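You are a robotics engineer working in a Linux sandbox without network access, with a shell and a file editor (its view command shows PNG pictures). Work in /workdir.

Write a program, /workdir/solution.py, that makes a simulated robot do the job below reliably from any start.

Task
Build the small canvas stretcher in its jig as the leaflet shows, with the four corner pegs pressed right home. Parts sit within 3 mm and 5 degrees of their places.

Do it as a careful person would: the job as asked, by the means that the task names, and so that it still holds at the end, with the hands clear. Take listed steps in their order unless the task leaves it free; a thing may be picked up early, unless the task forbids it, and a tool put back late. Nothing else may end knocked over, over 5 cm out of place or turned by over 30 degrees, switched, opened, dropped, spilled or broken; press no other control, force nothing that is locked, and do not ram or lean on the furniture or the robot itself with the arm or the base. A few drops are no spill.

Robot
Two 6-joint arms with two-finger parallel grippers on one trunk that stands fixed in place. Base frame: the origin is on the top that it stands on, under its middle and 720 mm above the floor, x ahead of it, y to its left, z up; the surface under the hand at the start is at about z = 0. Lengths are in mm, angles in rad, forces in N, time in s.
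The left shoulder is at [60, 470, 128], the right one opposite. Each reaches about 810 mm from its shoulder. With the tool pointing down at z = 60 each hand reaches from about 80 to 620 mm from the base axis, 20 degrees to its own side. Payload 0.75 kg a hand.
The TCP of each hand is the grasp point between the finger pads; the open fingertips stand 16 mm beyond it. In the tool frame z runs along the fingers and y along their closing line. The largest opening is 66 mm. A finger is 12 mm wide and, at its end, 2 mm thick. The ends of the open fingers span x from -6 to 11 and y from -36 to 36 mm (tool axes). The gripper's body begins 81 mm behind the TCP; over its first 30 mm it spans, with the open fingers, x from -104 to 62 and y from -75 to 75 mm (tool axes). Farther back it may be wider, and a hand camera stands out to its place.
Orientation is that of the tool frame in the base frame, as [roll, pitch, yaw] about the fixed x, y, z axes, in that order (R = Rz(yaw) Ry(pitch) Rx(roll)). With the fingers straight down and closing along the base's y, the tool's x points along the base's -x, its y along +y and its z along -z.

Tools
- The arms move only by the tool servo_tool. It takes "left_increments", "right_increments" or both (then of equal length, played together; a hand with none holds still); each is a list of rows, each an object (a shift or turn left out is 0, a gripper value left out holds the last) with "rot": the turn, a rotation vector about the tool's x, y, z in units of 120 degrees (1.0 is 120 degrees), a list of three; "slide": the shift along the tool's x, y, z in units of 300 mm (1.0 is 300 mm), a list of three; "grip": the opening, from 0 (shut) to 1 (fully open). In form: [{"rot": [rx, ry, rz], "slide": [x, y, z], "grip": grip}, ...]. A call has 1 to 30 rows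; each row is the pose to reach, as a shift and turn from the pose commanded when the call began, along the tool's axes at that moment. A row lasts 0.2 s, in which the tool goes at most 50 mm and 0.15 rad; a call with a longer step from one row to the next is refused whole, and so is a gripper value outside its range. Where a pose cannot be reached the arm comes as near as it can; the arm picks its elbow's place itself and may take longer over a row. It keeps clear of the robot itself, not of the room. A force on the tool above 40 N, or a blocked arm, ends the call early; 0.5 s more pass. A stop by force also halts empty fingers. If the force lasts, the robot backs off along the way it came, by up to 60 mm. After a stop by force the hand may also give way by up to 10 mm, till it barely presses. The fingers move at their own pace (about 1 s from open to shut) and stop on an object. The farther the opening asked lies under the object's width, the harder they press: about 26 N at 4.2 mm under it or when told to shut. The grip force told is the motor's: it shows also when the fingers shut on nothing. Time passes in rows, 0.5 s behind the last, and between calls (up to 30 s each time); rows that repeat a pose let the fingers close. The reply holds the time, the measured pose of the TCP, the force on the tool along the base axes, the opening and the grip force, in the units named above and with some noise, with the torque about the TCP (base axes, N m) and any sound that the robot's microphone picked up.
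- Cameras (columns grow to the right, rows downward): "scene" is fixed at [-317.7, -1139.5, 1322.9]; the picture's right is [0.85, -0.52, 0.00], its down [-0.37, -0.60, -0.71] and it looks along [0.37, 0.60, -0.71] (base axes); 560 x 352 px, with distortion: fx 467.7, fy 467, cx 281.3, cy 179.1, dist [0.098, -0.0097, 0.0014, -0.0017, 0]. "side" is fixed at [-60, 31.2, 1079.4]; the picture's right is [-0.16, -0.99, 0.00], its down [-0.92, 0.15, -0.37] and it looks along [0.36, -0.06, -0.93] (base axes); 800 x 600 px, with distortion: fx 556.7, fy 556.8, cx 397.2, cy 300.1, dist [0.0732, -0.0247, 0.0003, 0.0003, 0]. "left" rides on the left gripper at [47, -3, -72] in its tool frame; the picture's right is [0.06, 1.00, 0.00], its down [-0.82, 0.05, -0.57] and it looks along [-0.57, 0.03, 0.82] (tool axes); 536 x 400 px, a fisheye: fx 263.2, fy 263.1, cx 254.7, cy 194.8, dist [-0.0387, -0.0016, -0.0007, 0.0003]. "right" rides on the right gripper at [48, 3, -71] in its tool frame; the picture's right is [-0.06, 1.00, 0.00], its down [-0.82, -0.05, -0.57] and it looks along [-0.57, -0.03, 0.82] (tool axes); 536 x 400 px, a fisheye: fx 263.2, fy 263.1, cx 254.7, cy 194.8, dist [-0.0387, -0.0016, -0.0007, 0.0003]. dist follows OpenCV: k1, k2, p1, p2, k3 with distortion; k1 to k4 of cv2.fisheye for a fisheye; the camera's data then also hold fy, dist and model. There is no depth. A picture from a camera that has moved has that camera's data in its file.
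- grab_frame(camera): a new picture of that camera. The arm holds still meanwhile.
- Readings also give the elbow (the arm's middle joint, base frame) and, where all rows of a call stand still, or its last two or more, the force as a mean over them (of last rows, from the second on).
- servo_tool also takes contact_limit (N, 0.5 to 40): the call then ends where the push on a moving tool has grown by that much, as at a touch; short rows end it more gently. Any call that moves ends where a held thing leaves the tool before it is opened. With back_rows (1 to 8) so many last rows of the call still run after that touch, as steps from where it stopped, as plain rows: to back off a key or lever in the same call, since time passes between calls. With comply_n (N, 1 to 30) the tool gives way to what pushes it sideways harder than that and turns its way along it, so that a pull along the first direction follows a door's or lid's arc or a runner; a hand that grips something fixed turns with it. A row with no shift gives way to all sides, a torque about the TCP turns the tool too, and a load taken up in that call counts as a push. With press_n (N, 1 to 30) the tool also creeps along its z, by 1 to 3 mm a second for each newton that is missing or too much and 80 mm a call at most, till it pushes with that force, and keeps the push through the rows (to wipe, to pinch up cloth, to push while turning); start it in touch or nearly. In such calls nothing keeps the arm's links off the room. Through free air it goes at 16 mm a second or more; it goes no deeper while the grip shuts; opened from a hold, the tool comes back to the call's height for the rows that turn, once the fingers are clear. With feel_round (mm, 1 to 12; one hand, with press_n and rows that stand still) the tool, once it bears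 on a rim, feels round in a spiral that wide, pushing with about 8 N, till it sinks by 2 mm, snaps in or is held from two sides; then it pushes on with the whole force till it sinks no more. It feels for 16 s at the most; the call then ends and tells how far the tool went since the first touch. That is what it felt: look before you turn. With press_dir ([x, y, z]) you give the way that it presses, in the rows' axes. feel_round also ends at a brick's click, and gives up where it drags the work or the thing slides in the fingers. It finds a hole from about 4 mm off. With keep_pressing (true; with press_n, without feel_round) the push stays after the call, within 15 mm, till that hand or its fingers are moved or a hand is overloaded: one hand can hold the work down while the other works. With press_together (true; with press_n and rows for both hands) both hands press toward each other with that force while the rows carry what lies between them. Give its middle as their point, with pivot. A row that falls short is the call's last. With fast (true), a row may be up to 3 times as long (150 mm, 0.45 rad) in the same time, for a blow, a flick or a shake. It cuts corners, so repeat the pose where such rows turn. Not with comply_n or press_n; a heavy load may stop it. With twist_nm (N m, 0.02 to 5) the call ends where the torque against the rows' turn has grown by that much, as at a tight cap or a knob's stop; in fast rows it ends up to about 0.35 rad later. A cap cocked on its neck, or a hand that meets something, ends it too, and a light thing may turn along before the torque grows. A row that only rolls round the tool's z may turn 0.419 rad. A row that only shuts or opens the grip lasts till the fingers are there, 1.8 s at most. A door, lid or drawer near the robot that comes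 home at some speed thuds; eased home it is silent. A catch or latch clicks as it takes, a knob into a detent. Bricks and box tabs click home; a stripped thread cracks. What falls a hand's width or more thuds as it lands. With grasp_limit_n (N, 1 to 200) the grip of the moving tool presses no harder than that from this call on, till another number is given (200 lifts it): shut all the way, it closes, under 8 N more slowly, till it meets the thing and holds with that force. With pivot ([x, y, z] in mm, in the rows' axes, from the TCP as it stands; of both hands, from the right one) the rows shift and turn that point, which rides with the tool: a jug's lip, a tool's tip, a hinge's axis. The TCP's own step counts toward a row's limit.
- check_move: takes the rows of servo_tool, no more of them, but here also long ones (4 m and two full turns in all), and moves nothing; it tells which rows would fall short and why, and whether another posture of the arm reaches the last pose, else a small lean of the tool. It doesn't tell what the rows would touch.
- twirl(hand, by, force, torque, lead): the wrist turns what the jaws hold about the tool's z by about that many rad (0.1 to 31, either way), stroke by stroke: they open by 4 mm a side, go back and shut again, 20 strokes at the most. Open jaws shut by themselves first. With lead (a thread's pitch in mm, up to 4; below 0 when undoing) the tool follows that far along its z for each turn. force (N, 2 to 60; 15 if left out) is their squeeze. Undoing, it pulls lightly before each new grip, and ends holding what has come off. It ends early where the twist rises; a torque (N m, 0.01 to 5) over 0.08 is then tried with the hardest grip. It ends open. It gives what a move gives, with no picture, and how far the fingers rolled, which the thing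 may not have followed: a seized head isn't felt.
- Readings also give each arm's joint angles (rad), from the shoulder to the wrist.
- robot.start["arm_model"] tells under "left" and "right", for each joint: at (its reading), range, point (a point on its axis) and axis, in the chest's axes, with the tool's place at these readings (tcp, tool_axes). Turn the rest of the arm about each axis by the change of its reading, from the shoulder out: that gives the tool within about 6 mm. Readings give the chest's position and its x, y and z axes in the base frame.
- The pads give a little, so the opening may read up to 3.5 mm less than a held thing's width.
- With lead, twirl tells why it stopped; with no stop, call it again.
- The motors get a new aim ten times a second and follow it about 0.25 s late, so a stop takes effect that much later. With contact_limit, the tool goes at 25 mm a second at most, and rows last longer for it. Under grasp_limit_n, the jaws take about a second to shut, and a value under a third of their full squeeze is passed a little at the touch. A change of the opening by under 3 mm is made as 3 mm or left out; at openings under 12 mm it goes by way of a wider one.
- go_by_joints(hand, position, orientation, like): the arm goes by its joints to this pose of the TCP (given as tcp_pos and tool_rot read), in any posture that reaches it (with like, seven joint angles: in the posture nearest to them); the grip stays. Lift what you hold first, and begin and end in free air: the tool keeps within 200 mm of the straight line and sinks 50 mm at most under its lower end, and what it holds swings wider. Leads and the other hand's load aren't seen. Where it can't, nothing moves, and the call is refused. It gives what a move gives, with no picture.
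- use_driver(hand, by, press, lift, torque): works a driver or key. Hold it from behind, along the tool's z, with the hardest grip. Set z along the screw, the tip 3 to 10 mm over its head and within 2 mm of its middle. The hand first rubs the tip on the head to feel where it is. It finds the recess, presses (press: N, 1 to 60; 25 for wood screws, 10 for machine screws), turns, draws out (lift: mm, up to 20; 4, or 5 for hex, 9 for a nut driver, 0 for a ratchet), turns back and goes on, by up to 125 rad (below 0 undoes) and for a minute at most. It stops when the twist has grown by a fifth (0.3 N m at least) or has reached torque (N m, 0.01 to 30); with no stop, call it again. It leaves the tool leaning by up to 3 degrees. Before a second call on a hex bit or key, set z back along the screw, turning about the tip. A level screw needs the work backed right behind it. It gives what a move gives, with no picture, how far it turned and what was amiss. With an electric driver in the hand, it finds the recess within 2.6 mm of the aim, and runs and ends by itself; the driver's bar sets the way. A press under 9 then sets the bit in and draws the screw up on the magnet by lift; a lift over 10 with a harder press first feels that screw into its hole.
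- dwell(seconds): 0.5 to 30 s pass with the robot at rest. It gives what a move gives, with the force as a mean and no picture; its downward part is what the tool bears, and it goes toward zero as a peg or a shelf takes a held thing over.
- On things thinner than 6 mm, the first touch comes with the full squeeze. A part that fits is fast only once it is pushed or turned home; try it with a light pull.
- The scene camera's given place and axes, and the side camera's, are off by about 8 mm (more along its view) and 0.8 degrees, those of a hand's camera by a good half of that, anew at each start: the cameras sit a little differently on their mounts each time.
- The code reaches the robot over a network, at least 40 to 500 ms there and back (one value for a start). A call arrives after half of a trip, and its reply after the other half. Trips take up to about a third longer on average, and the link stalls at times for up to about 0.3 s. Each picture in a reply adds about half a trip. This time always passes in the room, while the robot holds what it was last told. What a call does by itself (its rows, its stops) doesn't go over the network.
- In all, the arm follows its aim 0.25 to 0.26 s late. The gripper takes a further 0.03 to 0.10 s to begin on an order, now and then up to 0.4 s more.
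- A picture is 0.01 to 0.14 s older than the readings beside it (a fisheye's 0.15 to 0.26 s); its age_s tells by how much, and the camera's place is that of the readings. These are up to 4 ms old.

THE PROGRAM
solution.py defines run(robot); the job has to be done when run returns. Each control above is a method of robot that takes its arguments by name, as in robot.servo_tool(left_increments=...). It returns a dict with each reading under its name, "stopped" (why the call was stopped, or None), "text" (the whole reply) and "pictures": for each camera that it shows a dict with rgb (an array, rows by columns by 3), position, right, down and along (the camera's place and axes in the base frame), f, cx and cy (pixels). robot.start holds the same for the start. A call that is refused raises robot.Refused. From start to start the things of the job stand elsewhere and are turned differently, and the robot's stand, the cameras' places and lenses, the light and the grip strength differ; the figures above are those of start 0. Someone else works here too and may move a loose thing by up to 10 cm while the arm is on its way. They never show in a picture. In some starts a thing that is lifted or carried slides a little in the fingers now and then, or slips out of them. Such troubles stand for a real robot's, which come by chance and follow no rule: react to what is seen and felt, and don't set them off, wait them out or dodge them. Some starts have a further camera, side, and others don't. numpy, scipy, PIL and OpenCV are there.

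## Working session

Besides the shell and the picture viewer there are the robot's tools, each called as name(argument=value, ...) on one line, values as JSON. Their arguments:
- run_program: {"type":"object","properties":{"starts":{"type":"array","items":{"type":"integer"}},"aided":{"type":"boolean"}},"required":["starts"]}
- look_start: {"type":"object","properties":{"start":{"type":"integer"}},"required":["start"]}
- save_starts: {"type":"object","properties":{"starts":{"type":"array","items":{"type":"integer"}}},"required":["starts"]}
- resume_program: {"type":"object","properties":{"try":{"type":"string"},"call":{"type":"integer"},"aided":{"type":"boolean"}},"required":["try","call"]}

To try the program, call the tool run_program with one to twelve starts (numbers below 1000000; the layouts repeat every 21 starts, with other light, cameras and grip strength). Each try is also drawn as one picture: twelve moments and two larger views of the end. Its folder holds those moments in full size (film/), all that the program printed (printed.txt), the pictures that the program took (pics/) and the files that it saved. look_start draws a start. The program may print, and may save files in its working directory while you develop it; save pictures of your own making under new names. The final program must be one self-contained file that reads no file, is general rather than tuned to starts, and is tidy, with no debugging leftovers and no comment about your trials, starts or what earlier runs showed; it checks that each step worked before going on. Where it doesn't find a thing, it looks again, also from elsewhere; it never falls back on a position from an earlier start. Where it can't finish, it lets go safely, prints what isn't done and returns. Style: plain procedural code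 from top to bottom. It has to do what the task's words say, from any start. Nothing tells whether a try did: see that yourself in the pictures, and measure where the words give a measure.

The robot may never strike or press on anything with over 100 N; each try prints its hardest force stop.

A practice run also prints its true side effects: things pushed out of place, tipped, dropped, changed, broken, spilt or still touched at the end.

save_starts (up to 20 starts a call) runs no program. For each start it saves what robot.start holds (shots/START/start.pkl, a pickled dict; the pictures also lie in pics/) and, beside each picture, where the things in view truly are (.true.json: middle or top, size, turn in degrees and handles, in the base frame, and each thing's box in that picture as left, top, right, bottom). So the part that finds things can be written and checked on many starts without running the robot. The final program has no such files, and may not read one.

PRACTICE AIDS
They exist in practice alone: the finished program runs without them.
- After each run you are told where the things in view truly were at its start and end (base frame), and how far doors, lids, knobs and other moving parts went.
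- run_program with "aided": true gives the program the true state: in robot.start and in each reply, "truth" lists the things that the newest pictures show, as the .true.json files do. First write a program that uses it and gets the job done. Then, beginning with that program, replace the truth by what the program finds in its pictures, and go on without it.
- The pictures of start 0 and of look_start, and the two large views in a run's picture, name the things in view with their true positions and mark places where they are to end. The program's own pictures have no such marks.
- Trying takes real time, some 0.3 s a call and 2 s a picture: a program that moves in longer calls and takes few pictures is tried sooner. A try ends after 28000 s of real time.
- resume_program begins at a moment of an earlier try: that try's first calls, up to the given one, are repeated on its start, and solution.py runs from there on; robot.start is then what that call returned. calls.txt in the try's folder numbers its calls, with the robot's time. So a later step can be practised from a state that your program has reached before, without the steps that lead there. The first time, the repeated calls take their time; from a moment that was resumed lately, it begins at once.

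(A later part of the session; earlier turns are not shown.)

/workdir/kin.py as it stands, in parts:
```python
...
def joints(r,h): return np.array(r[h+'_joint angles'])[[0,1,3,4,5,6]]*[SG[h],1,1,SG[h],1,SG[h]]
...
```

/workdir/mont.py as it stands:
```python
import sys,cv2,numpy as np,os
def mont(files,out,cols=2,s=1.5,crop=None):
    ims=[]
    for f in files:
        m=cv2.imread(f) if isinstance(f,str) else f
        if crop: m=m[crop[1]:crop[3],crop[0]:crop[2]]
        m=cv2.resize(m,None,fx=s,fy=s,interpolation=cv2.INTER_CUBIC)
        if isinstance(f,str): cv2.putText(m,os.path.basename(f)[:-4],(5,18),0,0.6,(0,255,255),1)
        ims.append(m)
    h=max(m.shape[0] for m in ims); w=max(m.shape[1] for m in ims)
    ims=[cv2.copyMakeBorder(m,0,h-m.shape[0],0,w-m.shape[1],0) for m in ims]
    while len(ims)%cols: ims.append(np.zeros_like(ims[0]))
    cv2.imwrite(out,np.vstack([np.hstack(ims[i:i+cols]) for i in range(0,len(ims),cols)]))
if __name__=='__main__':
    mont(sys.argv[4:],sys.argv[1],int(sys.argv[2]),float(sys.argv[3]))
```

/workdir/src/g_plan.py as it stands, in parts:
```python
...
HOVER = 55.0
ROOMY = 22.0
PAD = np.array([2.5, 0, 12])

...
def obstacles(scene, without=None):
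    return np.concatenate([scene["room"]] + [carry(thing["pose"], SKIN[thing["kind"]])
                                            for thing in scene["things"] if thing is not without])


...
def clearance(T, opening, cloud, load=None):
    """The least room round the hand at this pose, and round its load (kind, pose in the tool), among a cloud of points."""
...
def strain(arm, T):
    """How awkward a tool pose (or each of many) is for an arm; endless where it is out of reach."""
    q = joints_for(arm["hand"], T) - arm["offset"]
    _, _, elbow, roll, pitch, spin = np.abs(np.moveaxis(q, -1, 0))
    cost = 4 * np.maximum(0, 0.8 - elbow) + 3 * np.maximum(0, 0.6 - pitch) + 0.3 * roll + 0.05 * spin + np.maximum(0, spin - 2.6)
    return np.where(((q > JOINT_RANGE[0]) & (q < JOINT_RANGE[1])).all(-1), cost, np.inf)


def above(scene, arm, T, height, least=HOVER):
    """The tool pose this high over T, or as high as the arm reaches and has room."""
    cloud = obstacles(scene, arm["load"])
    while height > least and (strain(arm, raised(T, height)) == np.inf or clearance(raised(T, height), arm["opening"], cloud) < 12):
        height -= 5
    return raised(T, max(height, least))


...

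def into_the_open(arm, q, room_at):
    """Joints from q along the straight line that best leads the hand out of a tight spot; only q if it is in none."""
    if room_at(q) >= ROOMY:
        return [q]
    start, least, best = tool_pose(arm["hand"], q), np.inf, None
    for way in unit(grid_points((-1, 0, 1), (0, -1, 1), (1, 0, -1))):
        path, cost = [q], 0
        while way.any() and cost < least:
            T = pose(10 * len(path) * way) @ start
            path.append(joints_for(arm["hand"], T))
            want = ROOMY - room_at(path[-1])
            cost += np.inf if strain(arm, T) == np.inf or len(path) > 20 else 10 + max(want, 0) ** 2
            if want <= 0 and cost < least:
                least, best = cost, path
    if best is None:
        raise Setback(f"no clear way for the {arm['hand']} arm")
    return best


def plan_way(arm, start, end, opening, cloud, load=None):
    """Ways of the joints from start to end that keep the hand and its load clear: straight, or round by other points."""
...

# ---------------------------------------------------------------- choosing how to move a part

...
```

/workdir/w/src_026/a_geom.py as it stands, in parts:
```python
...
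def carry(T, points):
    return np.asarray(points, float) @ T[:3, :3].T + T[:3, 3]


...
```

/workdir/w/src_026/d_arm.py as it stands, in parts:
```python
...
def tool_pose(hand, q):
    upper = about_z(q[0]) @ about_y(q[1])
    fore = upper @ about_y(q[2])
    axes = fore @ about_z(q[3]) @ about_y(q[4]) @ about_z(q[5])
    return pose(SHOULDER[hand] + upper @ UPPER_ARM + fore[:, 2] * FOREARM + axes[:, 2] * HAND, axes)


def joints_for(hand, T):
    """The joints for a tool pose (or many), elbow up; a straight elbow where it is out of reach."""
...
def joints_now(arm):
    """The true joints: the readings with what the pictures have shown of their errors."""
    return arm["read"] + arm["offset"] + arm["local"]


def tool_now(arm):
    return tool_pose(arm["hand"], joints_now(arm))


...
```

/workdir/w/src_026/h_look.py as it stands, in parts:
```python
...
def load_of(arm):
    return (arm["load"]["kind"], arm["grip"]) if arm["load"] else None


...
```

```bash
cd /workdir; cat src/j_seat.py src/k_job.py; cat devhead.py dev.py lg.sh ev.sh
```

```text
# ---------------------------------------------------------------- seating a part

# How high over its seat a part first meets what guides it, and how far from its middle.
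ENTRY = dict(long=17.5, short=17.5, cross=18, peg=18, brace=16)
SPAN = dict(long=100, short=80, cross=80, peg=0, brace=42)
BEARERS = dict(peg=("short",), brace=("long", "short"))
# Where a part that does not sink is tried next: millimetres along the camera's heading, which a picture tells least well.
SEEK = (0, 1.5, -1.5, 3, -3)


def as_seen(scene, kind, place):
    """A peg's or a brace's place, moved along with the bars under it as the last picture showed them."""
    spot = place[:3, 3]
    shifts = [carry(bar["seen"] @ inverse(bar["pose"]), spot) - spot for bar in scene["things"]
              if bar["kind"] in BEARERS.get(kind, ()) and bar.get("seated") and distance_to(bar, spot) < 20]
    return pose(np.mean(shifts, 0)) @ place if shifts else place


def line_up(robot, scene, arm, place):
    """Hold the load just over its seat, so that a dip of the shoulder takes it in; gives the seat as it was seen."""
    kind = arm["load"]["kind"]
    for step in range(10):
        goal = as_seen(scene, kind, place)
        entering = raised(goal, ENTRY[kind]) @ inverse(arm["grip"])
        mouth = pose((*goal[:2, 3], 46 if kind == "brace" else 30))
        miss = step_of(inverse(mouth) @ tool_now(arm) @ inverse(entering) @ mouth)
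        slopes = joint_slopes(arm["hand"], joints_now(arm), inverse(entering) @ mouth)
        after_dip = np.eye(6) - np.outer(slopes[:, 1] / slopes[2, 1], np.eye(6)[2])
        left = after_dip @ miss
        aside = np.linalg.norm(left[[0, 1, 5]] * (1, 1, SPAN[kind]))
        LOG("line up", step, left * D6, "height", miss[2], "goal", goal[:3, 3] - place[:3, 3])
        if aside > 3.5 or np.linalg.norm(left[3:5]) > 1.3 * DEG or not 1 < miss[2] < 30:
            q = joints_for(arm["hand"], entering) - np.eye(6)[1] * (9 if 1 < miss[2] < 30 else 18) / radius_of(arm)
            go_straight(robot, arm, tool_pose(arm["hand"], q), 0.3)
            settle(robot, arm, tool_pose(arm["hand"], q))
        elif miss[2] > 13:
            dip(robot, arm, miss[2] - 7)
        elif aside > (0.65 if kind in ("peg", "brace") else 0.9) + 0.07 * step and step < 8:
            trim = np.linalg.solve((after_dip @ slopes)[[0, 1, 5], 3:], -0.8 * left[[0, 1, 5]])
            shake(robot, arm, arm["aim"] + np.r_[0, 0, 0, trim], DEAD_BAND * (0, 0, 0, 1, 1, 1))
        else:
            return goal
        look_at_load(robot, scene, arm)
    raise Setback(f"the {NAME[kind]} could not be lined up")


def work_in(robot, arm, goal):
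    """Dip the load into its guides, then wiggle it down to its seat; where it stays up, ease off and try beside that."""
    kind = arm["load"]["kind"]
    dip(robot, arm, load_miss(arm, goal)[2] - ENTRY[kind] + 5 + 6 * (kind == "peg"))
    LOG("poke", load_miss(arm, goal) * D6, arm["force"])
    beat = np.sin(np.arange(22)[:, None] * (1.1, 0, 1.1, 1.1, 1.1, 1.7) + np.pi / 2 * np.array((0, 0, 1, 0, 1, 0)))
    heading, shift, before, stalls = unit(tool_now(arm)[:3, 0] * (1, 1, 0)), np.zeros(3), np.inf, 0
    while (miss := load_miss(arm, goal))[2] > 1.2:
        stalled, before = miss[2] > before - 1.5, min(before, miss[2])
        if stalled and stalls == len(SEEK):
            break
        if stalled:
            shift, stalls = SEEK[stalls] * heading + 0.5 * (shift - miss[:3]) * (1, 1, 0), stalls + 1
        q = joints_for(arm["hand"], pose(shift) @ raised(goal, max(miss[2] - 5, 0)) @ inverse(arm["grip"]))
        pushing = aim_for(arm, q) + lead_for(arm, q, 2.5) + 0.6 * DEAD_BAND * np.eye(6)[1]
        easing = pushing - stalled * np.eye(6)[1] * (2 * DEAD_BAND[1] + 5 / radius_of(arm))
        play(robot, arm, [*(np.linspace(easing, pushing, len(beat)) + (1.25 + 0.3 * stalled) * DEAD_BAND * beat), pushing, pushing])
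        LOG("wiggle", stalls, load_miss(arm, goal) * D6, arm["force"])


def put_in(robot, scene, arm, place):
    """Put the load into its place in the jig and let go of it."""
    thing = arm["load"]
    kind = thing["kind"]
    for _ in range(3):
        leaving = carry_over(robot, scene, arm, place, ENTRY[kind])
        goal = line_up(robot, scene, arm, place)
        work_in(robot, arm, raised(goal, 6 * (kind == "peg")))
        if kind == "peg" and load_miss(arm, goal)[2] < 10:
            thing["pose"] = raised(place, max(load_miss(arm, goal)[2], 5))
        else:
            look_at_load(robot, scene, arm)
        LOG("in?", step_of(inverse(place) @ thing["pose"]) * D6)
        if lies_in(thing, place):
            let_go(robot, scene, arm, leaving)
            return
        go_straight(robot, arm, raised(tool_now(arm), 45), 0.2)
    raise Setback(f"the {NAME[kind]} does not go in")


def look_at_seat(robot, scene, arm, thing, place):
    """Whether a part that is no longer held is seen in its place."""
    spread = np.diag([0.8, 0.8, 1.2, 0.06, 0.06, 0.01] if thing["kind"] == "peg" else [2, 2, 2, 0.02, 0.02, 0.02]) ** 2
    sure = observe(scene, arm, take_view(robot, arm), thing, spread, (10, 7, 5, 3, 2))
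    LOG("seated?", step_of(inverse(place) @ thing["pose"]) * D6)
    return sure >= SURE and lies_in(thing, place)


def press_home(robot, arm, peg, place, force):
    """Press a peg down with the shut fingertips, and note how far it went."""
    top, T = carry(peg["pose"], (0, 0, 18 * np.sign(peg["pose"][2, 2]))), tool_now(arm)
    T[:3, 3] += np.r_[top[:2], place[2, 3] + 18] - carry(T, (2.5 - np.clip(20 * T[2, 0], -4, 4), 0, 16))
    proud = top[2] - place[2, 3] - 18
    go_straight(robot, arm, raised(T, proud + 9), 0.3, 0)
    settle(robot, arm, raised(T, proud + 9), 1.5)
    dip(robot, arm, tool_now(arm)[2, 3] - T[2, 3] - proud + 3)
    LOG("touch", tool_now(arm)[:3, 3] - T[:3, 3], arm["force"])
    q = joints_for(arm["hand"], T)
    pushing, resting = (aim_for(arm, q) + lead_for(arm, q, push) for push in (force, 4))
    play(robot, arm, [*np.linspace(arm["aim"], pushing, 14), pushing, pushing, pushing])
    peg["pose"] = raised(place, max(tool_now(arm)[2, 3] - T[2, 3], 0))
    LOG("press", force, tool_now(arm)[:3, 3] - T[:3, 3], arm["force"])
    play(robot, arm, np.linspace(arm["aim"], resting, 5))
    go_straight(robot, arm, raised(T, proud + 10), 0.2)
    go_straight(robot, arm, raised(T, 32), 0.3)
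    set_fingers(robot, arm, FULL_OPENING)


def make_sure(robot, scene, arm, thing, place):
    """See that a part has stayed in its place. Press a peg home, and once more unless it was heard to snap in."""
    seated = look_at_seat(robot, scene, arm, thing, place)
    for force in (26, 32) if thing["kind"] == "peg" else ():
        press_home(robot, arm, thing, place, force)
        seated = look_at_seat(robot, scene, arm, thing, place) and thing["pose"][2, 3] < place[2, 3] + 2
        if seated and arm["snapped"]:
            break
    if not seated:
        forget(scene, thing)
        raise Setback(f"the {NAME[thing['kind']]} did not stay in its seat")
    thing.update(pose=place, seen=place, seated=True, perched=False)


# ---------------------------------------------------------------- the job

ORDER = ("long", "short", "cross", "peg", "brace")
PATIENCE = 30


def vetted_move(robot, scene, kind):
    """The best next move whose poses pass the robot's own check."""
    for _ in range(40):
        move = next_move(scene, kind)
        arm = move["arm"]
        make_room(robot, scene, arm)
        poses = [move["put"]] if arm["load"] else [move["pick"], move["put"]]
        barred = [(T, 20) for T in poses if not robot_reaches(robot, arm, T)]
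        if not barred:
            return move
        arm["failed"] += barred
    raise Setback(f"no {NAME[kind]} is within reach")


def make_move(robot, scene, kind):
    """Take a part and seat it, or put it at a stopover. A pose at which that goes wrong stays in disfavour."""
    move = vetted_move(robot, scene, kind)
    arm, thing = move["arm"], move["thing"]
    LOG("MOVE", thing["kind"], arm["hand"], thing["pose"][:3, 3], move["goal"][:3, 3], move["seating"], LEAN(move["pick"]), LEAN(move["put"]), move["cost"])
    arm["snapped"] = False
    if not arm["load"]:
        arm["failed"].append((move["pick"], 1.5))
        hover = raised(move["pick"], HOVER)
        travel(robot, scene, arm, hover, widest(scene, hover, move["opening"]))
        settle(robot, arm, hover)
        if not (move["seating"] and lies_in(thing, move["goal"])):
            pick(robot, scene, move)
        arm["failed"].pop()
    arm["failed"].append((move["put"], 1.5))
    if move["seating"]:
        if arm["load"]:
            put_in(robot, scene, arm, move["goal"])
        make_sure(robot, scene, arm, thing, move["goal"])
    else:
        set_down(robot, scene, arm, move["goal"])
    arm["failed"].pop()
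    SAVE(scene)


def back_off(robot, scene, arm, keep):
    """After a setback, get a hand up into free air. It keeps its load if it may and if that has given little trouble."""
    with contextlib.suppress(Setback):
        if not (arm["load"] and is_holding(arm)):
            set_fingers(robot, arm, arm["opening"] + 8)
        height = tool_now(arm)[2, 3]
        if height < 130:
            go_straight(robot, arm, above(scene, arm, tool_now(arm), 70, np.clip(80 - height, 0, HOVER)), 0.2)
    renew_aim(robot, arm)
    if arm["load"]:
        arm["load"]["pose"] = tool_now(arm) @ arm["grip"]
        arm["mishaps"] += 1
        if not is_holding(arm):
            forget(scene, arm["load"])
            arm["load"] = None
        elif arm["mishaps"] > 3 or not keep:
            lay_aside(robot, scene, arm)


def build(robot, scene):
    """Go on with the job from wherever it stands."""
    if not scene["things"]:
        set_up(robot, scene)
    elif not any(arm["load"] for arm in scene["arms"]):
        take_stock(robot, scene)
    while short_of(scene["things"]) and scene["rounds"] < 2 and not any(arm["load"] for arm in scene["arms"]):
        take_stock(robot, scene)
    SAVE(scene)
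    for kind in ORDER:
        while open_places(scene, kind):
            make_move(robot, scene, kind)


def run(robot):
    arms = [make_arm(robot, hand) for hand in HANDS]
    trunk = np.concatenate([column((0, 0), 52, 0, 55), column((-20, 0), 50, 55, 500)])
    scene = dict(arms=arms, things=[], lost=[], rounds=0, room=trunk)
    for attempt in range(PATIENCE):
        try:
            for arm in arms:
                back_off(robot, scene, arm, True)
            build(robot, scene)
            break
        except (Setback, robot.Refused) as trouble:
            print(f"Setback: {trouble}")
            LOG("SETBACK", trouble)
            SAVE(scene)
    for arm in arms:
        try:
            back_off(robot, scene, arm, False)
            park(robot, scene, arm)
        except (Setback, robot.Refused) as trouble:
            print(f"The {arm['hand']} hand could not be parked: {trouble}")
    undone = [f"{count} x {NAME[kind]}" for kind in ORDER
              if (count := COUNT[kind] - sum(thing["kind"] == kind and "seated" in thing for thing in scene["things"]))]
    print("Not done: " + ", ".join(undone) if undone else "The stretcher is built.")
    LOG("END", undone)
import pickle,time,sys,base64,traceback
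np.set_printoptions(linewidth=250,suppress=True,precision=2)
D6=np.array([1,1,1,57.3,57.3,57.3]); DEV=dict(n=0,t=0,calls=0,f=None)
def LOG(*a,view=None):
    if DEV['f'] is None: DEV['f']=open('log.txt','w')
    tag=''
    if view is not None:
        DEV['n']+=1; tag=' #%d'%DEV['n']; s=2
        m=cv2.resize(view['rgb'][...,::-1].astype(np.uint8),None,fx=s,fy=s,interpolation=cv2.INTER_CUBIC); E=view.get('fit')
        for p,ok in zip(E['pixel'],E['fitting']) if E else (): cv2.circle(m,tuple(np.round((p+0.5)*s-0.5).astype(int).tolist()),1,(0,255,0) if ok else (0,0,255),-1)
        cv2.imwrite('v%03d.jpg'%DEV['n'],m,[cv2.IMWRITE_JPEG_QUALITY,88])
    DEV['f'].write('%d %.0f '%(DEV['calls'],DEV['t'])+' '.join(('%.2f'%x if isinstance(x,float) else str(x)) for x in a).replace('array','').replace('np.float64','')+tag+'\n'); DEV['f'].flush()
class Spy:
    def __init__(s,r): s.r=r; s.start=r.start; s.Refused=r.Refused
    def __getattr__(s,n):
        def f(**k):
            DEV['calls']+=1; r=getattr(s.r,n)(**k); DEV['t']=r.get('time_s',DEV['t']); DEV['last']=r
            if r.get('stopped'): LOG('STOPPED',n,r['stopped'])
            for line in r.get('text','').split('\n'):
                if 'sound' in line or 'heard' in line or 'microphone' in line: LOG('SOUND',line[:150])
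            return r
        return f
def SAVE(scene): pickle.dump((DEV['calls'],scene),open('s%d.pkl'%DEV['calls'],'wb'))
LEAN=lambda T:int(np.degrees(np.arccos(-T[2,2]*.99999)))
_run=run
def run(robot):
    try: _run(Spy(robot))
    except Exception: LOG('CRASH',traceback.format_exc())
import pickle,glob,json,sys,time,os
os.environ.setdefault('OMP_NUM_THREADS','1')
for f in sorted(glob.glob('/workdir/src/*.py')): exec(compile(open(f).read(),f,'exec'))
from mont import mont
np.set_printoptions(linewidth=200,suppress=True,precision=2)
D6=np.array([1,1,1,57.3,57.3,57.3])
TRUE_NAME={'long stretcher bar':'long','short stretcher bar':'short','cross bar':'cross','small mitred brace':'brace','corner peg':'peg','peg block':'block'}
def truth(i):
    T={}
    for f in glob.glob(f'/workdir/shots/{i}/pics/*.true.json'):
        for t in json.load(open(f))['things']: T[(t['name'],tuple(t['centre']))]=t
    return list(T.values())
def draw(view,s=2):
    m=cv2.resize(view['rgb'][...,::-1].astype(np.uint8),None,fx=s,fy=s,interpolation=cv2.INTER_CUBIC); E=view.get('fit')
    if E:
      for p,ok in zip(E['pixel'],E['fitting']): cv2.circle(m,tuple(np.round((p+0.5)*s-0.5).astype(int).tolist()),1,(0,255,0) if ok else (0,0,255),-1)
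    return m
LOG=print
#!/bin/bash
# lg.sh run from to : compact log (V=1 keeps observe details)
sed 's/  */ /g; s/\[ /[/g; s/ \]/]/g; s/\b0\.\([0-9]\)/.\1/g; s/1\.00/1/g' runs/$1/log.txt | grep -v ' SAG ' | awk -v a=${2:-0} -v b=${3:-99999} '($1+0>=a && $1+0<=b) || $1!~/^[0-9]/' | if [ -z "$V" ]; then sed -E 's/(observe [a-z]+ [^ ]+) .* (thing .*)/\1 \2/; s/ goal \[.*//; /SAVED/d; /^ *[~^]+$/d'; else cat; fi | cut -c1-${W:-200}
#!/bin/bash
# events only
W=${W:-150} ./lg.sh $1 $2 $3 | grep -E "MOVE|SETBACK|SEARCH|STOPPED|stock|CRASH|CHECK|SOUND|END|Error"
```

```bash
cd /workdir; cat > q1.py <<'E'
from dev import *
for f in ('026_start28/s352','026_start28/s356','025_start1/s694'):
    _,sc=pickle.load(open('runs/%s.pkl'%f,'rb'))
    print(f,[ (a['hand'],a['load'] and a['load']['kind'],a['parked']) for a in sc['arms']], sc['things'][0]['pose'][:3,3])
    a=[a for a in sc['arms'] if not a['parked']][0]; T=tool_now(a); cl=obstacles(sc,a['load'])
    goal=a['failed'][-1][0]; E=above(sc,a,goal,70); t0=time.time()
    def room_at(q):
        T = tool_pose(a['hand'], q)
        return min(clearance(T, a['opening'], cl, load_of(a)), carry(T, (0, 0, 16))[2])
    s,e=joints_now(a),joints_for(a['hand'],E)
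    print(T,E,s,e,room_at(s),room_at(e),sep='\n')
    for q in (s,e):
        p=into_the_open(a,q,room_at); print([(tool_pose(a['hand'],q)[:3,3].round().tolist(),round(room_at(q))) for q in p])
    for path in itertools.islice(plan_way(a,s,e,a['opening'],cl,load_of(a)),1):
        print(f,len(path),time.time()-t0,T[:3,3],E[:3,3])
        print(np.array([room_at(q) for q in path]).round().astype(int))
        print(np.array([tool_pose(a['hand'],q)[:3,3] for q in path[::5]]).round().astype(int).tolist())
E
python3 q1.py
```

```text
026_start28/s352 [('left', None, True), ('right', 'peg', False)] [328.53   0.05   0.  ]
[[  -0.86   -0.08    0.5   575.65]
 [   0.04    0.97    0.22 -270.33]
 [  -0.5     0.21   -0.84   74.07]
 [   0.      0.      0.      1.  ]]
[[  0.42  -0.53   0.74 215.56]
 [ -0.26  -0.85  -0.46   7.5 ]
 [  0.87   0.    -0.49 133.68]
 [  0.     0.     0.     1.  ]]
[0.36 0.42 1.62 0.07 0.53 0.28]
[ 1.56  0.9   0.8  -0.94  1.97 -1.17]
13.34266749078995
32.31144822776912
[([576.0, -270.0, 74.0], 13), ([570.0, -276.0, 68.0], 21), ([564.0, -282.0, 63.0], 27)]
[([216.0, 8.0, 134.0], 32)]
026_start28/s356 [('left', None, True), ('right', 'peg', False)] [328.53   0.05   0.  ]
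[[  -0.87   -0.08    0.49  574.27]
 [   0.04    0.97    0.22 -270.63]
 [  -0.49    0.21   -0.84  127.5 ]
 [   0.      0.      0.      1.  ]]
[[  0.42  -0.53   0.74 215.56]
 [ -0.26  -0.85  -0.46   7.5 ]
 [  0.87   0.    -0.49 133.68]
 [  0.     0.     0.     1.  ]]
[0.36 0.35 1.54 0.06 0.69 0.3 ]
[ 1.56  0.9   0.8  -0.94  1.97 -1.17]
-0.6658133770096129
32.31144822776912
[([574.0, -271.0, 128.0], -1), ([564.0, -271.0, 128.0], 4), ([554.0, -271.0, 128.0], 9), ([544.0, -271.0, 128.0], 16), ([534.0, -271.0, 128.0], 23)]
[([216.0, 8.0, 134.0], 32)]
026_start28/s356 77 3.2767059803009033 [ 574.27 -270.63  127.5 ] [215.56   7.5  133.68]
[ 4  9 16 23 23 23 24 28 33 39 48 46 47 45 45 45 44 44 44 43 43 44 45 45 45 46 48 49 47 49 50 52 51 53 56 55 58 58 62 62 65 65 60 55 49 45 43 42 44 47 51 53 56 58 59 61 55 54 54 53 54 56 58 60 61 61
 60 60 57 55 54 52 49 46 43 36 32]
[[564, -271, 128], [536, -271, 158], [535, -277, 238], [525, -245, 222], [513, -214, 208], [498, -186, 195], [481, -158, 183], [462, -133, 173], [441, -109, 164], [417, -86, 157], [391, -66, 150], [363, -47, 146], [332, -30, 142], [298, -15, 139], [262, -3, 136], [224, 6, 134]]
025_start1/s694 [('left', None, True), ('right', 'brace', False)] [328.65   2.97   0.  ]
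[[   0.39    0.83    0.4   617.65]
 [   0.64   -0.56    0.53 -321.62]
 [   0.66    0.04   -0.75   83.56]
 [   0.      0.      0.      1.  ]]
[[  0.74   0.02   0.67 298.77]
 [  0.01  -1.     0.01   2.47]
 [  0.67   0.    -0.74 116.56]
 [  0.     0.     0.     1.  ]]
[0.09 0.54 1.44 0.78 0.79 1.77]
[ 1.35  0.51  1.39 -0.78  1.17 -1.52]
7.543780409890363
57.58953174862047
[([618.0, -322.0, 84.0], 8), ([608.0, -322.0, 84.0], 16), ([598.0, -322.0, 84.0], 22)]
[([299.0, 2.0, 117.0], 58)]
```

```bash
cd /workdir; python3 - <<'E'
import re
s=open('src/g_plan.py').read()
a=s.index('def into_the_open'); b=s.index('# ---------------------------------------------------------------- choosing how')
new='''def apart(a, b):
    """About how many millimetres the hand sweeps between two sets of joints."""
    return np.linalg.norm((a - b) * (600, 600, 450, 180, 260, 150), axis=-1)


def plan_way(arm, start, end, opening, cloud, load=None):
    """Ways of the joints from start to end that keep the hand and its load clear.

    The straight one comes first; others are found by growing random trees of routes from both ends till they meet.
    """
    def room_at(q):
        T = tool_pose(arm["hand"], q)
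        return min(clearance(T, opening, cloud, load), carry(T, (0, 0, 16))[2])

    def is_clear(a, b):
        gone = 0
        while gone < apart(a, b):
            q = a + (b - a) * gone / apart(a, b)
            room, need = room_at(q), min(32 if load else 20, *(least + 0.05 * apart(q, [start, end])))
            if room < need:
                return False
            gone += max(room - need / 2, 4)
        return True

    least, chance = [min(0.7 * room, room - 1) for room in (room_at(start), room_at(end))], np.random.default_rng(0)
    if is_clear(start, end):
        yield np.linspace(start, end, 40)
    trees = [[start]], [[end]]
    for side in (0, 1) * 1500:
        aim = start + chance.uniform() * (end - start) + chance.normal(0, chance.uniform(0.3, 1.5), 6) * (0.25, 0.3, 0.3, 0.1, 0.25, 0.6)
        route, other = (tree[apart(aim, [route[-1] for route in tree]).argmin()] for tree in (trees[side], trees[1 - side]))
        step = route[-1] + (aim - route[-1]) * min(1, chance.uniform(20, 200) / apart(aim, route[-1]))
        if strain(arm, tool_pose(arm["hand"], step)) < np.inf and is_clear(route[-1], step):
            trees[side].append(route + [step])
            if is_clear(step, other[-1]):
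                route, path = (route + [step] + other[::-1])[::1 - 2 * side], [start]
                while len(route) > 1:
                    route = route[next((k for k in range(len(route) - 1, 1, -1) if is_clear(route[0], route[k])), 1):]
                    path += list(np.linspace(path[-1], route[0], int(apart(path[-1], route[0]) / 20) + 2)[1:])
                yield path
                trees = [[start]], [[end]]


'''
s=s[:a]+new+s[b:]
s=s.replace("ROOMY = 22.0\n","")
open('src/g_plan.py','w').write(s)
E
cat > q1.py <<'E'
from dev import *
for f in ('026_start28/s352','026_start28/s356','025_start1/s694'):
    _,sc=pickle.load(open('runs/%s.pkl'%f,'rb'))
    a=[a for a in sc['arms'] if not a['parked']][0]; T=tool_now(a); cl=obstacles(sc,a['load'])
    goal=a['failed'][-1][0]; E=above(sc,a,goal,70); t0=time.time()
    def room_at(q):
        T = tool_pose(a['hand'], q)
        return min(clearance(T, a['opening'], cl, load_of(a)), carry(T, (0, 0, 16))[2])
    s,e=joints_now(a),joints_for(a['hand'],E)
    for path in itertools.islice(plan_way(a,s,e,a['opening'],cl,load_of(a)),3):
        path=np.array(path)
        print(f,len(path),time.time()-t0,apart(path[1:],path[:-1]).sum(),apart(s,e))
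        print(np.array([room_at(q) for q in path]).round().astype(int))
        print(np.array([tool_pose(a['hand'],q)[:3,3] for q in path[::5]]).round().astype(int).tolist())
E
python3 q1.py; cat st1.py; python3 st1.py 025 026 | head -80
```

```text
026_start28/s352 66 3.9540579319000244 1258.549886028306 980.1421912982579
[13 16 17 18 20 22 23 26 26 31 27 22 24 25 27 27 28 30 33 34 39 40 46 48 50 57 61 62 62 62 62 63 66 69 72 77 93 93 93 93 93 93 93 93 93 93 93 93 93 93 93 93 93 66 53 42 39 35 34 35 38 40 41 41 37 32]
[[576, -270, 74], [521, -269, 75], [477, -267, 87], [474, -226, 108], [466, -184, 132], [452, -142, 157], [433, -101, 184], [408, -63, 213], [377, -28, 244], [346, -5, 248], [319, 4, 212], [288, 8, 182], [253, 9, 156], [216, 8, 134]]
026_start28/s352 67 10.623316764831543 1288.279313110962 980.1421912982579
[13 20 24 26 30 26 29 27 22 23 19 20 21 27 26 31 34 35 38 36 37 39 40 40 38 36 39 41 39 41 45 44 44 43 44 42 42 41 39 38 39 39 38 40 42 43 45 43 47 52 53 53 54 55 49 47 49 53 54 53 52 49 48 45 46 37
 32]
[[576, -270, 74], [555, -325, 47], [535, -310, 102], [507, -300, 157], [493, -268, 160], [480, -230, 151], [463, -194, 143], [443, -159, 138], [419, -125, 134], [391, -93, 132], [358, -63, 131], [319, -36, 131], [275, -13, 132], [226, 5, 133]]
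026_start28/s352 70 13.040007829666138 1331.4886702732158 980.1421912982579
[13 16 19 22 24 26 28 30 31 35 39 36 33 29 30 36 43 50 54 57 65 63 61 59 57 56 56 57 58 62 67 65 66 67 70 69 69 72 68 65 62 61 59 58 56 58 58 56 58 62 62 63 63 61 61 60 61 63 64 65 65 63 62 59 56 53
 49 44 38 32]
[[576, -270, 74], [532, -274, 81], [487, -282, 86], [489, -261, 153], [482, -248, 223], [471, -214, 207], [456, -181, 193], [439, -150, 181], [418, -120, 170], [394, -92, 161], [365, -66, 153], [332, -42, 147], [295, -20, 142], [252, -3, 137]]
026_start28/s356 58 3.355135679244995 1106.1342662622897 965.1058973611545
[-1  3  6  7  3  9 15 20 26 26 33 45 57 70 68 66 64 61 59 56 53 57 63 66 71 77 79 77 75 70 70 70 68 68 68 68 66 66 67 68 67 66 66 66 66 66 67 68 69 67 66 63 59 55 47 43 38 32]
[[574, -271, 128], [544, -245, 163], [508, -229, 221], [476, -210, 246], [459, -177, 224], [439, -146, 204], [415, -116, 187], [388, -88, 173], [357, -62, 161], [321, -37, 151], [280, -16, 143], [235, 2, 136]]
026_start28/s356 55 7.137606143951416 1044.5129620099528 965.1058973611545
[-1  1  3  5  9 12 15 17 20 18 21 20 22 22 23 26 26 28 31 30 33 37 34 31 28 29 28 27 26 28 26 27 29 31 33 31 34 41 41 42 44 41 39 39 43 48 50 49 49 48 46 45 42 39 32]
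[[574, -271, 128], [529, -279, 137], [506, -249, 132], [487, -212, 123], [466, -177, 117], [441, -143, 113], [414, -111, 112], [382, -81, 114], [346, -52, 117], [304, -27, 122], [257, -6, 128]]
026_start28/s356 72 11.750226497650146 1407.2186914329188 965.1058973611545
[-1  1  7  4 14 23 27 29 40 52 61 70 73 77 89 93 93 93 93 93 93 93 93 93 93 93 93 93 93 93 93 93 93 93 93 93 93 93 93 93 93 93 93 93 93 93 93 93 93 93 93 93 93 93 93 93 93 91 89 66 61 60 57 54 52 50
 48 46 43 41 35 32]
[[574, -271, 128], [534, -239, 179], [488, -217, 227], [439, -207, 272], [388, -207, 313], [337, -218, 350], [342, -191, 329], [343, -163, 307], [340, -135, 285], [332, -107, 262], [319, -80, 238], [302, -55, 214], [280, -32, 189], [253, -11, 164], [222, 5, 139]]
025_start1/s694 68 2.4385223388671875 1314.3931715725896 952.8849568782824
[ 8 12 11 11 12 14 17 20 20 19 23 28 29 28 28 33 38 32 32 34 38 41 35 31 28 29 25 29 33 31 30 30 29 29 31 34 36 38 38 38 39 40 41 41 41 41 42 45 48 52 52 54 56 62 73 86 93 93 93 93 93 93 84 72 61 61
 62 58]
[[618, -322, 84], [575, -334, 117], [528, -352, 147], [507, -326, 146], [494, -291, 140], [481, -257, 137], [466, -223, 138], [451, -189, 143], [433, -153, 152], [412, -116, 164], [386, -77, 180], [354, -39, 199], [314, -2, 220], [302, 6, 152]]
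025_start1/s694 79 7.829759836196899 1538.9559990793207 952.8849568782824
[ 8 14 22 25 31 33 33 28 23 18 34 45 44 44 40 37 33 28 36 35 40 45 44 59 61 70 68 74 82 81 88 90 91 93 92 93 89 89 85 81 81 75 74 69 65 66 66 66 65 65 68 68 68 69 69 53 54 50 49 47 46 44 42 43 42 40
 37 34 34 37 41 42 43 44 46 46 47 50 58]
[[618, -322, 84], [577, -335, 66], [543, -345, 69], [541, -341, 149], [525, -339, 228], [498, -341, 302], [476, -329, 332], [474, -293, 301], [468, -257, 272], [458, -222, 244], [445, -187, 219], [428, -152, 196], [408, -118, 175], [383, -84, 156], [355, -50, 139], [321, -17, 125]]
025_start1/s694 69 15.510509967803955 1328.9779653731377 952.8849568782824
[ 8 11 16 21 22 22 22 26 33 34 38 45 48 56 57 61 66 64 61 58 55 53 51 50 48 45 45 45 45 45 47 48 46 45 45 45 45 46 47 46 44 42 39 36 39 41 42 45 48 49 50 50 52 54 56 59 62 66 71 63 58 57 59 57 60 57
 61 58 58]
[[618, -322, 84], [556, -319, 104], [490, -324, 126], [443, -320, 135], [427, -294, 123], [413, -270, 115], [400, -246, 110], [389, -221, 110], [377, -194, 113], [363, -163, 121], [345, -130, 132], [322, -94, 146], [292, -56, 164], [297, -19, 136]]
import re,glob,sys,numpy as np
def nums(s): return [float(x) for x in re.findall(r'-?\d+\.?\d*(?:e-?\d+)?',s)]
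for f in sorted(sum([glob.glob('runs/%s_start*/log.txt'%r) for r in sys.argv[1:]],[])):
    L=open(f).read().split('\n')
    for i,l in enumerate(L):
        if ' MOVE peg' in l:
            n=nums(l.split('MOVE')[1]); hand='left' if 'left' in l else 'right'
            if n[2]>8: continue
            r=np.hypot(n[0]-60,n[1]-(470 if hand=='left' else -470))
            seg=[x for x in L[i+1:i+14] if ' SAG ' not in x]
            g=[x for x in seg if 'at grasp' in x]; c=[x for x in seg if ' closed ' in x]; ob=[x for x in seg if 'observe' in x]
            if not g or not c: continue
            print(f[5:-8],l.split()[0],'r %3.0f lean %2d'%(r,n[6]),'z %5.1f -> %5.1f'%(nums(g[0].split('grasp')[1])[2],nums(c[0].split('closed')[1])[2]),'open',c[0].split()[-1],' '.join(re.search(r'pe:\S+',o).group() for o in ob[:2]), ' '.join(o.split()[-1] for o in ob[:2]))
025_start1 313 r 352 lean 30 z   0.4 ->   1.6 open 8.40 pe:58/0.88/0.83 pe:40/0.93/0.86 #47 #48
025_start1 387 r 490 lean 30 z   1.2 ->   0.9 open 8.80 pe:59/0.97/0.89 pe:37/1.00/1.00 #61 #62
025_start1 461 r 477 lean 30 z   1.5 ->   1.1 open 8.80 pe:60/1.00/1.00 pe:38/0.92/0.87 #75 #76
025_start1 534 r 469 lean 32 z   1.5 ->  -0.2 open 8.50 pe:60/0.68/1.00 pe:39/1.00/1.00 #89 #90
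025_start20 263 r 525 lean 40 z   0.3 ->   0.3 open 8.80 pe:59/0.98/0.94 pe:31/1.00/1.00 #51 #52
025_start20 341 r 501 lean 30 z  -0.2 ->  -0.1 open 8.80 pe:59/1.00/1.00 pe:33/1.00/1.00 #67 #68
025_start20 412 r 459 lean 30 z   0.6 ->   1.5 open 8.40 pe:62/1.00/1.00 pe:31/1.00/1.00 #81 #82
025_start20 488 r 359 lean 41 z  -0.2 ->  -0.1 open 8.80 pe:62/0.92/0.83 pe:37/0.92/0.89 #95 #96
025_start24 355 r 480 lean 40 z   1.4 ->   1.0 open 8.60 pe:61/0.98/0.95 pe:34/0.97/0.96 #59 #60
025_start24 430 r 485 lean 30 z   0.4 ->   0.7 open 8.30 pe:59/0.97/0.89 pe:41/1.00/1.00 #72 #73
025_start24 504 r 481 lean 30 z   0.9 ->   0.1 open 8.30 pe:61/0.97/0.90 pe:40/1.00/1.00 #86 #87
025_start6 376 r 485 lean 45 z  -0.3 ->  -0.2 open 8.40 pe:56/1.00/1.00 pe:18/0.89/0.90 #61 #62
025_start6 450 r 560 lean 20 z   1.9 ->  -0.1 open 8.60 pe:60/0.93/0.92 pe:35/0.66/0.64 #74 #75
025_start6 480 r 491 lean 32 z   0.1 ->   0.6 open 8.20 pe:60/0.60/0.76 pe:36/0.92/0.86 #80 #81
026_start21 302 r 503 lean 45 z   1.0 ->   0.5 open 8.70 pe:58/1.00/1.00 pe:16/0.69/0.72 #46 #47
026_start21 378 r 483 lean 30 z   0.9 ->  -0.7 open 8.40 pe:60/0.90/0.70 pe:40/0.97/0.96 #59 #60
026_start21 449 r 579 lean 41 z   1.8 ->  -0.8 open 0.00 pe:59/0.90/0.84 pe:61/0.00/0.06 #73 #74
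026_start21 499 r 581 lean 46 z   1.2 ->  -0.4 open 8.70 pe:61/0.00/0.06 pe:62/0.97/0.93 #74 #75
026_start21 548 r 470 lean 46 z   1.2 ->  -0.4 open 8.70 pe:62/0.97/0.93 pe:20/0.65/0.68 #75 #76
026_start21 2159 r 245 lean 15 z   9.2 ->   0.0 open 22.90 pe:18/0.61/0.75 pe:25/0.16/0.38 #100 #101
026_start23 254 r 347 lean 45 z   0.7 ->   1.2 open 8.30 pe:52/1.00/1.00 pe:21/1.00/1.00 #49 #50
026_start23 331 r 475 lean 30 z   0.5 ->   0.9 open 8.30 pe:58/0.86/0.82 pe:41/0.88/0.92 #63 #64
026_start23 406 r 493 lean 30 z   1.2 ->   0.2 open 8.60 pe:61/1.00/1.00 pe:39/1.00/1.00 #79 #80
026_start23 535 r 601 lean 41 z   1.9 ->   1.5 open 8.00 pe:64/0.89/0.68 pe:35/0.66/0.61 #97 #98
026_start25 334 r 306 lean 40 z   0.9 ->   0.2 open 8.60 pe:60/0.98/0.95 pe:34/1.00/1.00 #64 #65
026_start25 411 r 453 lean 46 z   0.9 ->   0.3 open 8.90 pe:55/1.00/1.00 pe:14/0.93/0.94 #78 #79
026_start26 301 r 442 lean 30 z  -0.5 ->   0.5 open 8.30 pe:62/1.00/1.00 pe:40/1.00/1.00 #59 #60
026_start26 374 r 468 lean 30 z  -0.4 ->   0.3 open 8.30 pe:60/1.00/1.00 pe:39/1.00/1.00 #73 #74
026_start26 461 r 534 lean 46 z   1.0 ->  -0.3 open 8.30 pe:63/1.00/1.00 pe:20/0.75/0.76 #94 #95
026_start28 265 r 478 lean 40 z   0.7 ->   0.4 open 8.10 pe:56/1.00/1.00 pe:34/1.00/1.00 #49 #50
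026_start28 339 r 566 lean 32 z   1.1 ->   2.0 open 8.90 pe:60/1.00/1.00 pe:20/0.60/0.67 #62 #63
026_start28 423 r 592 lean 32 z   0.4 ->   0.7 open 8.90 pe:60/0.97/0.89 #69
026_start28 466 r 592 lean 46 z   0.4 ->   0.7 open 8.90 pe:60/0.97/0.89 pe:39/1.00/1.00 #69 #70
026_start28 507 r 455 lean 32 z   0.4 ->   0.7 open 8.90 pe:60/0.97/0.89 pe:39/1.00/1.00 #69 #70
026_start29 286 r 557 lean 45 z   1.0 ->   0.2 open 8.30 pe:59/0.92/0.88 pe:21/1.00/1.00 #44 #45
026_start29 365 r 535 lean 30 z   1.2 ->  -0.2 open 8.30 pe:61/0.97/0.90 pe:38/1.00/1.00 #61 #62
026_start29 440 r 456 lean 45 z   1.0 ->   0.7 open 8.30 pe:57/0.98/0.96 pe:22/0.64/0.64 #75 #76
026_start29 519 r 482 lean  0 z   0.9 ->  -0.9 open 34.80 pe:62/0.97/0.90 pe:31/1.00/1.00 #89 #90
026_start29 550 r 531 lean 32 z   1.4 ->   0.9 open 8.60 pe:61/0.97/0.90 pe:39/1.00/1.00 #95 #96
026_start30 425 r 365 lean 40 z   1.1 ->   0.6 open 8.40 pe:60/0.98/0.94 pe:31/0.97/0.95 #58 #59
026_start30 499 r 352 lean 30 z   0.2 ->   0.3 open 8.40 pe:60/0.98/0.95 pe:42/1.00/1.00 #71 #72
026_start30 570 r 504 lean 45 z  -0.4 ->  -0.1 open 8.40 pe:60/0.98/0.96 pe:16/0.88/0.89 #85 #86
026_start31 315 r 247 lean 40 z  -0.4 ->  -0.4 open 8.40 pe:61/0.98/0.95 pe:31/1.00/1.00 #61 #62
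026_start31 396 r 467 lean 30 z   0.7 ->   0.7 open 8.70 pe:60/0.98/0.95 pe:31/1.00/1.00 #77 #78
026_start31 473 r 440 lean 30 z   0.4 ->   1.2 open 8.40 pe:62/0.81/1.00 pe:31/1.00/1.00 #91 #92
026_start32 302 r 327 lean 40 z   0.7 ->   0.9 open 8.60 pe:62/0.97/0.95 pe:38/1.00/1.00 #56 #57
026_start32 387 r 316 lean 40 z   1.2 ->   0.7 open 8.40 pe:61/0.95/0.95 pe:31/0.97/0.96 #75 #76
026_start32 465 r 387 lean 30 z   1.2 ->   0.5 open 8.40 pe:62/0.98/0.95 pe:33/1.00/1.00 #90 #91
026_start33 309 r 486 lean 30 z   0.1 ->   0.3 open 8.60 pe:61/0.93/0.79 pe:41/1.00/1.00 #48 #49
026_start33 384 r 479 lean 30 z   0.6 ->   0.8 open 8.40 pe:62/1.00/1.00 pe:39/0.97/0.96 #64 #65
026_start33 453 r 557 lean 32 z   1.2 ->   0.8 open 8.70 pe:62/0.94/0.95 pe:42/0.95/0.92 #77 #78
026_start33 533 r 513 lean 45 z   0.7 ->   0.6 open 8.40 pe:55/0.69/0.85 pe:15/0.53/0.77 #92 #93
026_start34 308 r 459 lean 45 z  -0.6 ->  -0.2 open 8.40 pe:62/1.00/1.00 pe:17/0.82/0.84 #47 #48
026_start34 384 r 538 lean 30 z   0.5 ->   0.1 open 8.40 pe:60/0.82/0.95 pe:39/0.77/0.61 #61 #62
026_start34 459 r 490 lean 30 z   0.4 ->   0.2 open 8.70 pe:61/0.95/0.88 pe:17/0.76/0.79 #74 #75
026_start34 532 r 495 lean 30 z   0.9 ->   0.3 open 8.40 pe:61/1.00/1.00 pe:20/1.00/1.00 #89 #90
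026_start35 275 r 365 lean 40 z   1.3 ->   1.2 open 8.60 pe:61/0.89/0.84 pe:36/1.00/1.00 #52 #53
026_start35 355 r 531 lean 30 z   0.9 ->   0.8 open 8.30 pe:63/0.95/0.95 pe:45/0.38/0.08 #67 #68
026_start35 429 r 480 lean 30 z   1.1 ->  -0.6 open 8.30 pe:62/1.00/1.00 pe:33/1.00/1.00 #82 #83
026_start35 511 r 439 lean 30 z   0.5 ->   0.7 open 8.30 pe:67/1.00/1.00 pe:25/0.88/0.88 #100 #101
```

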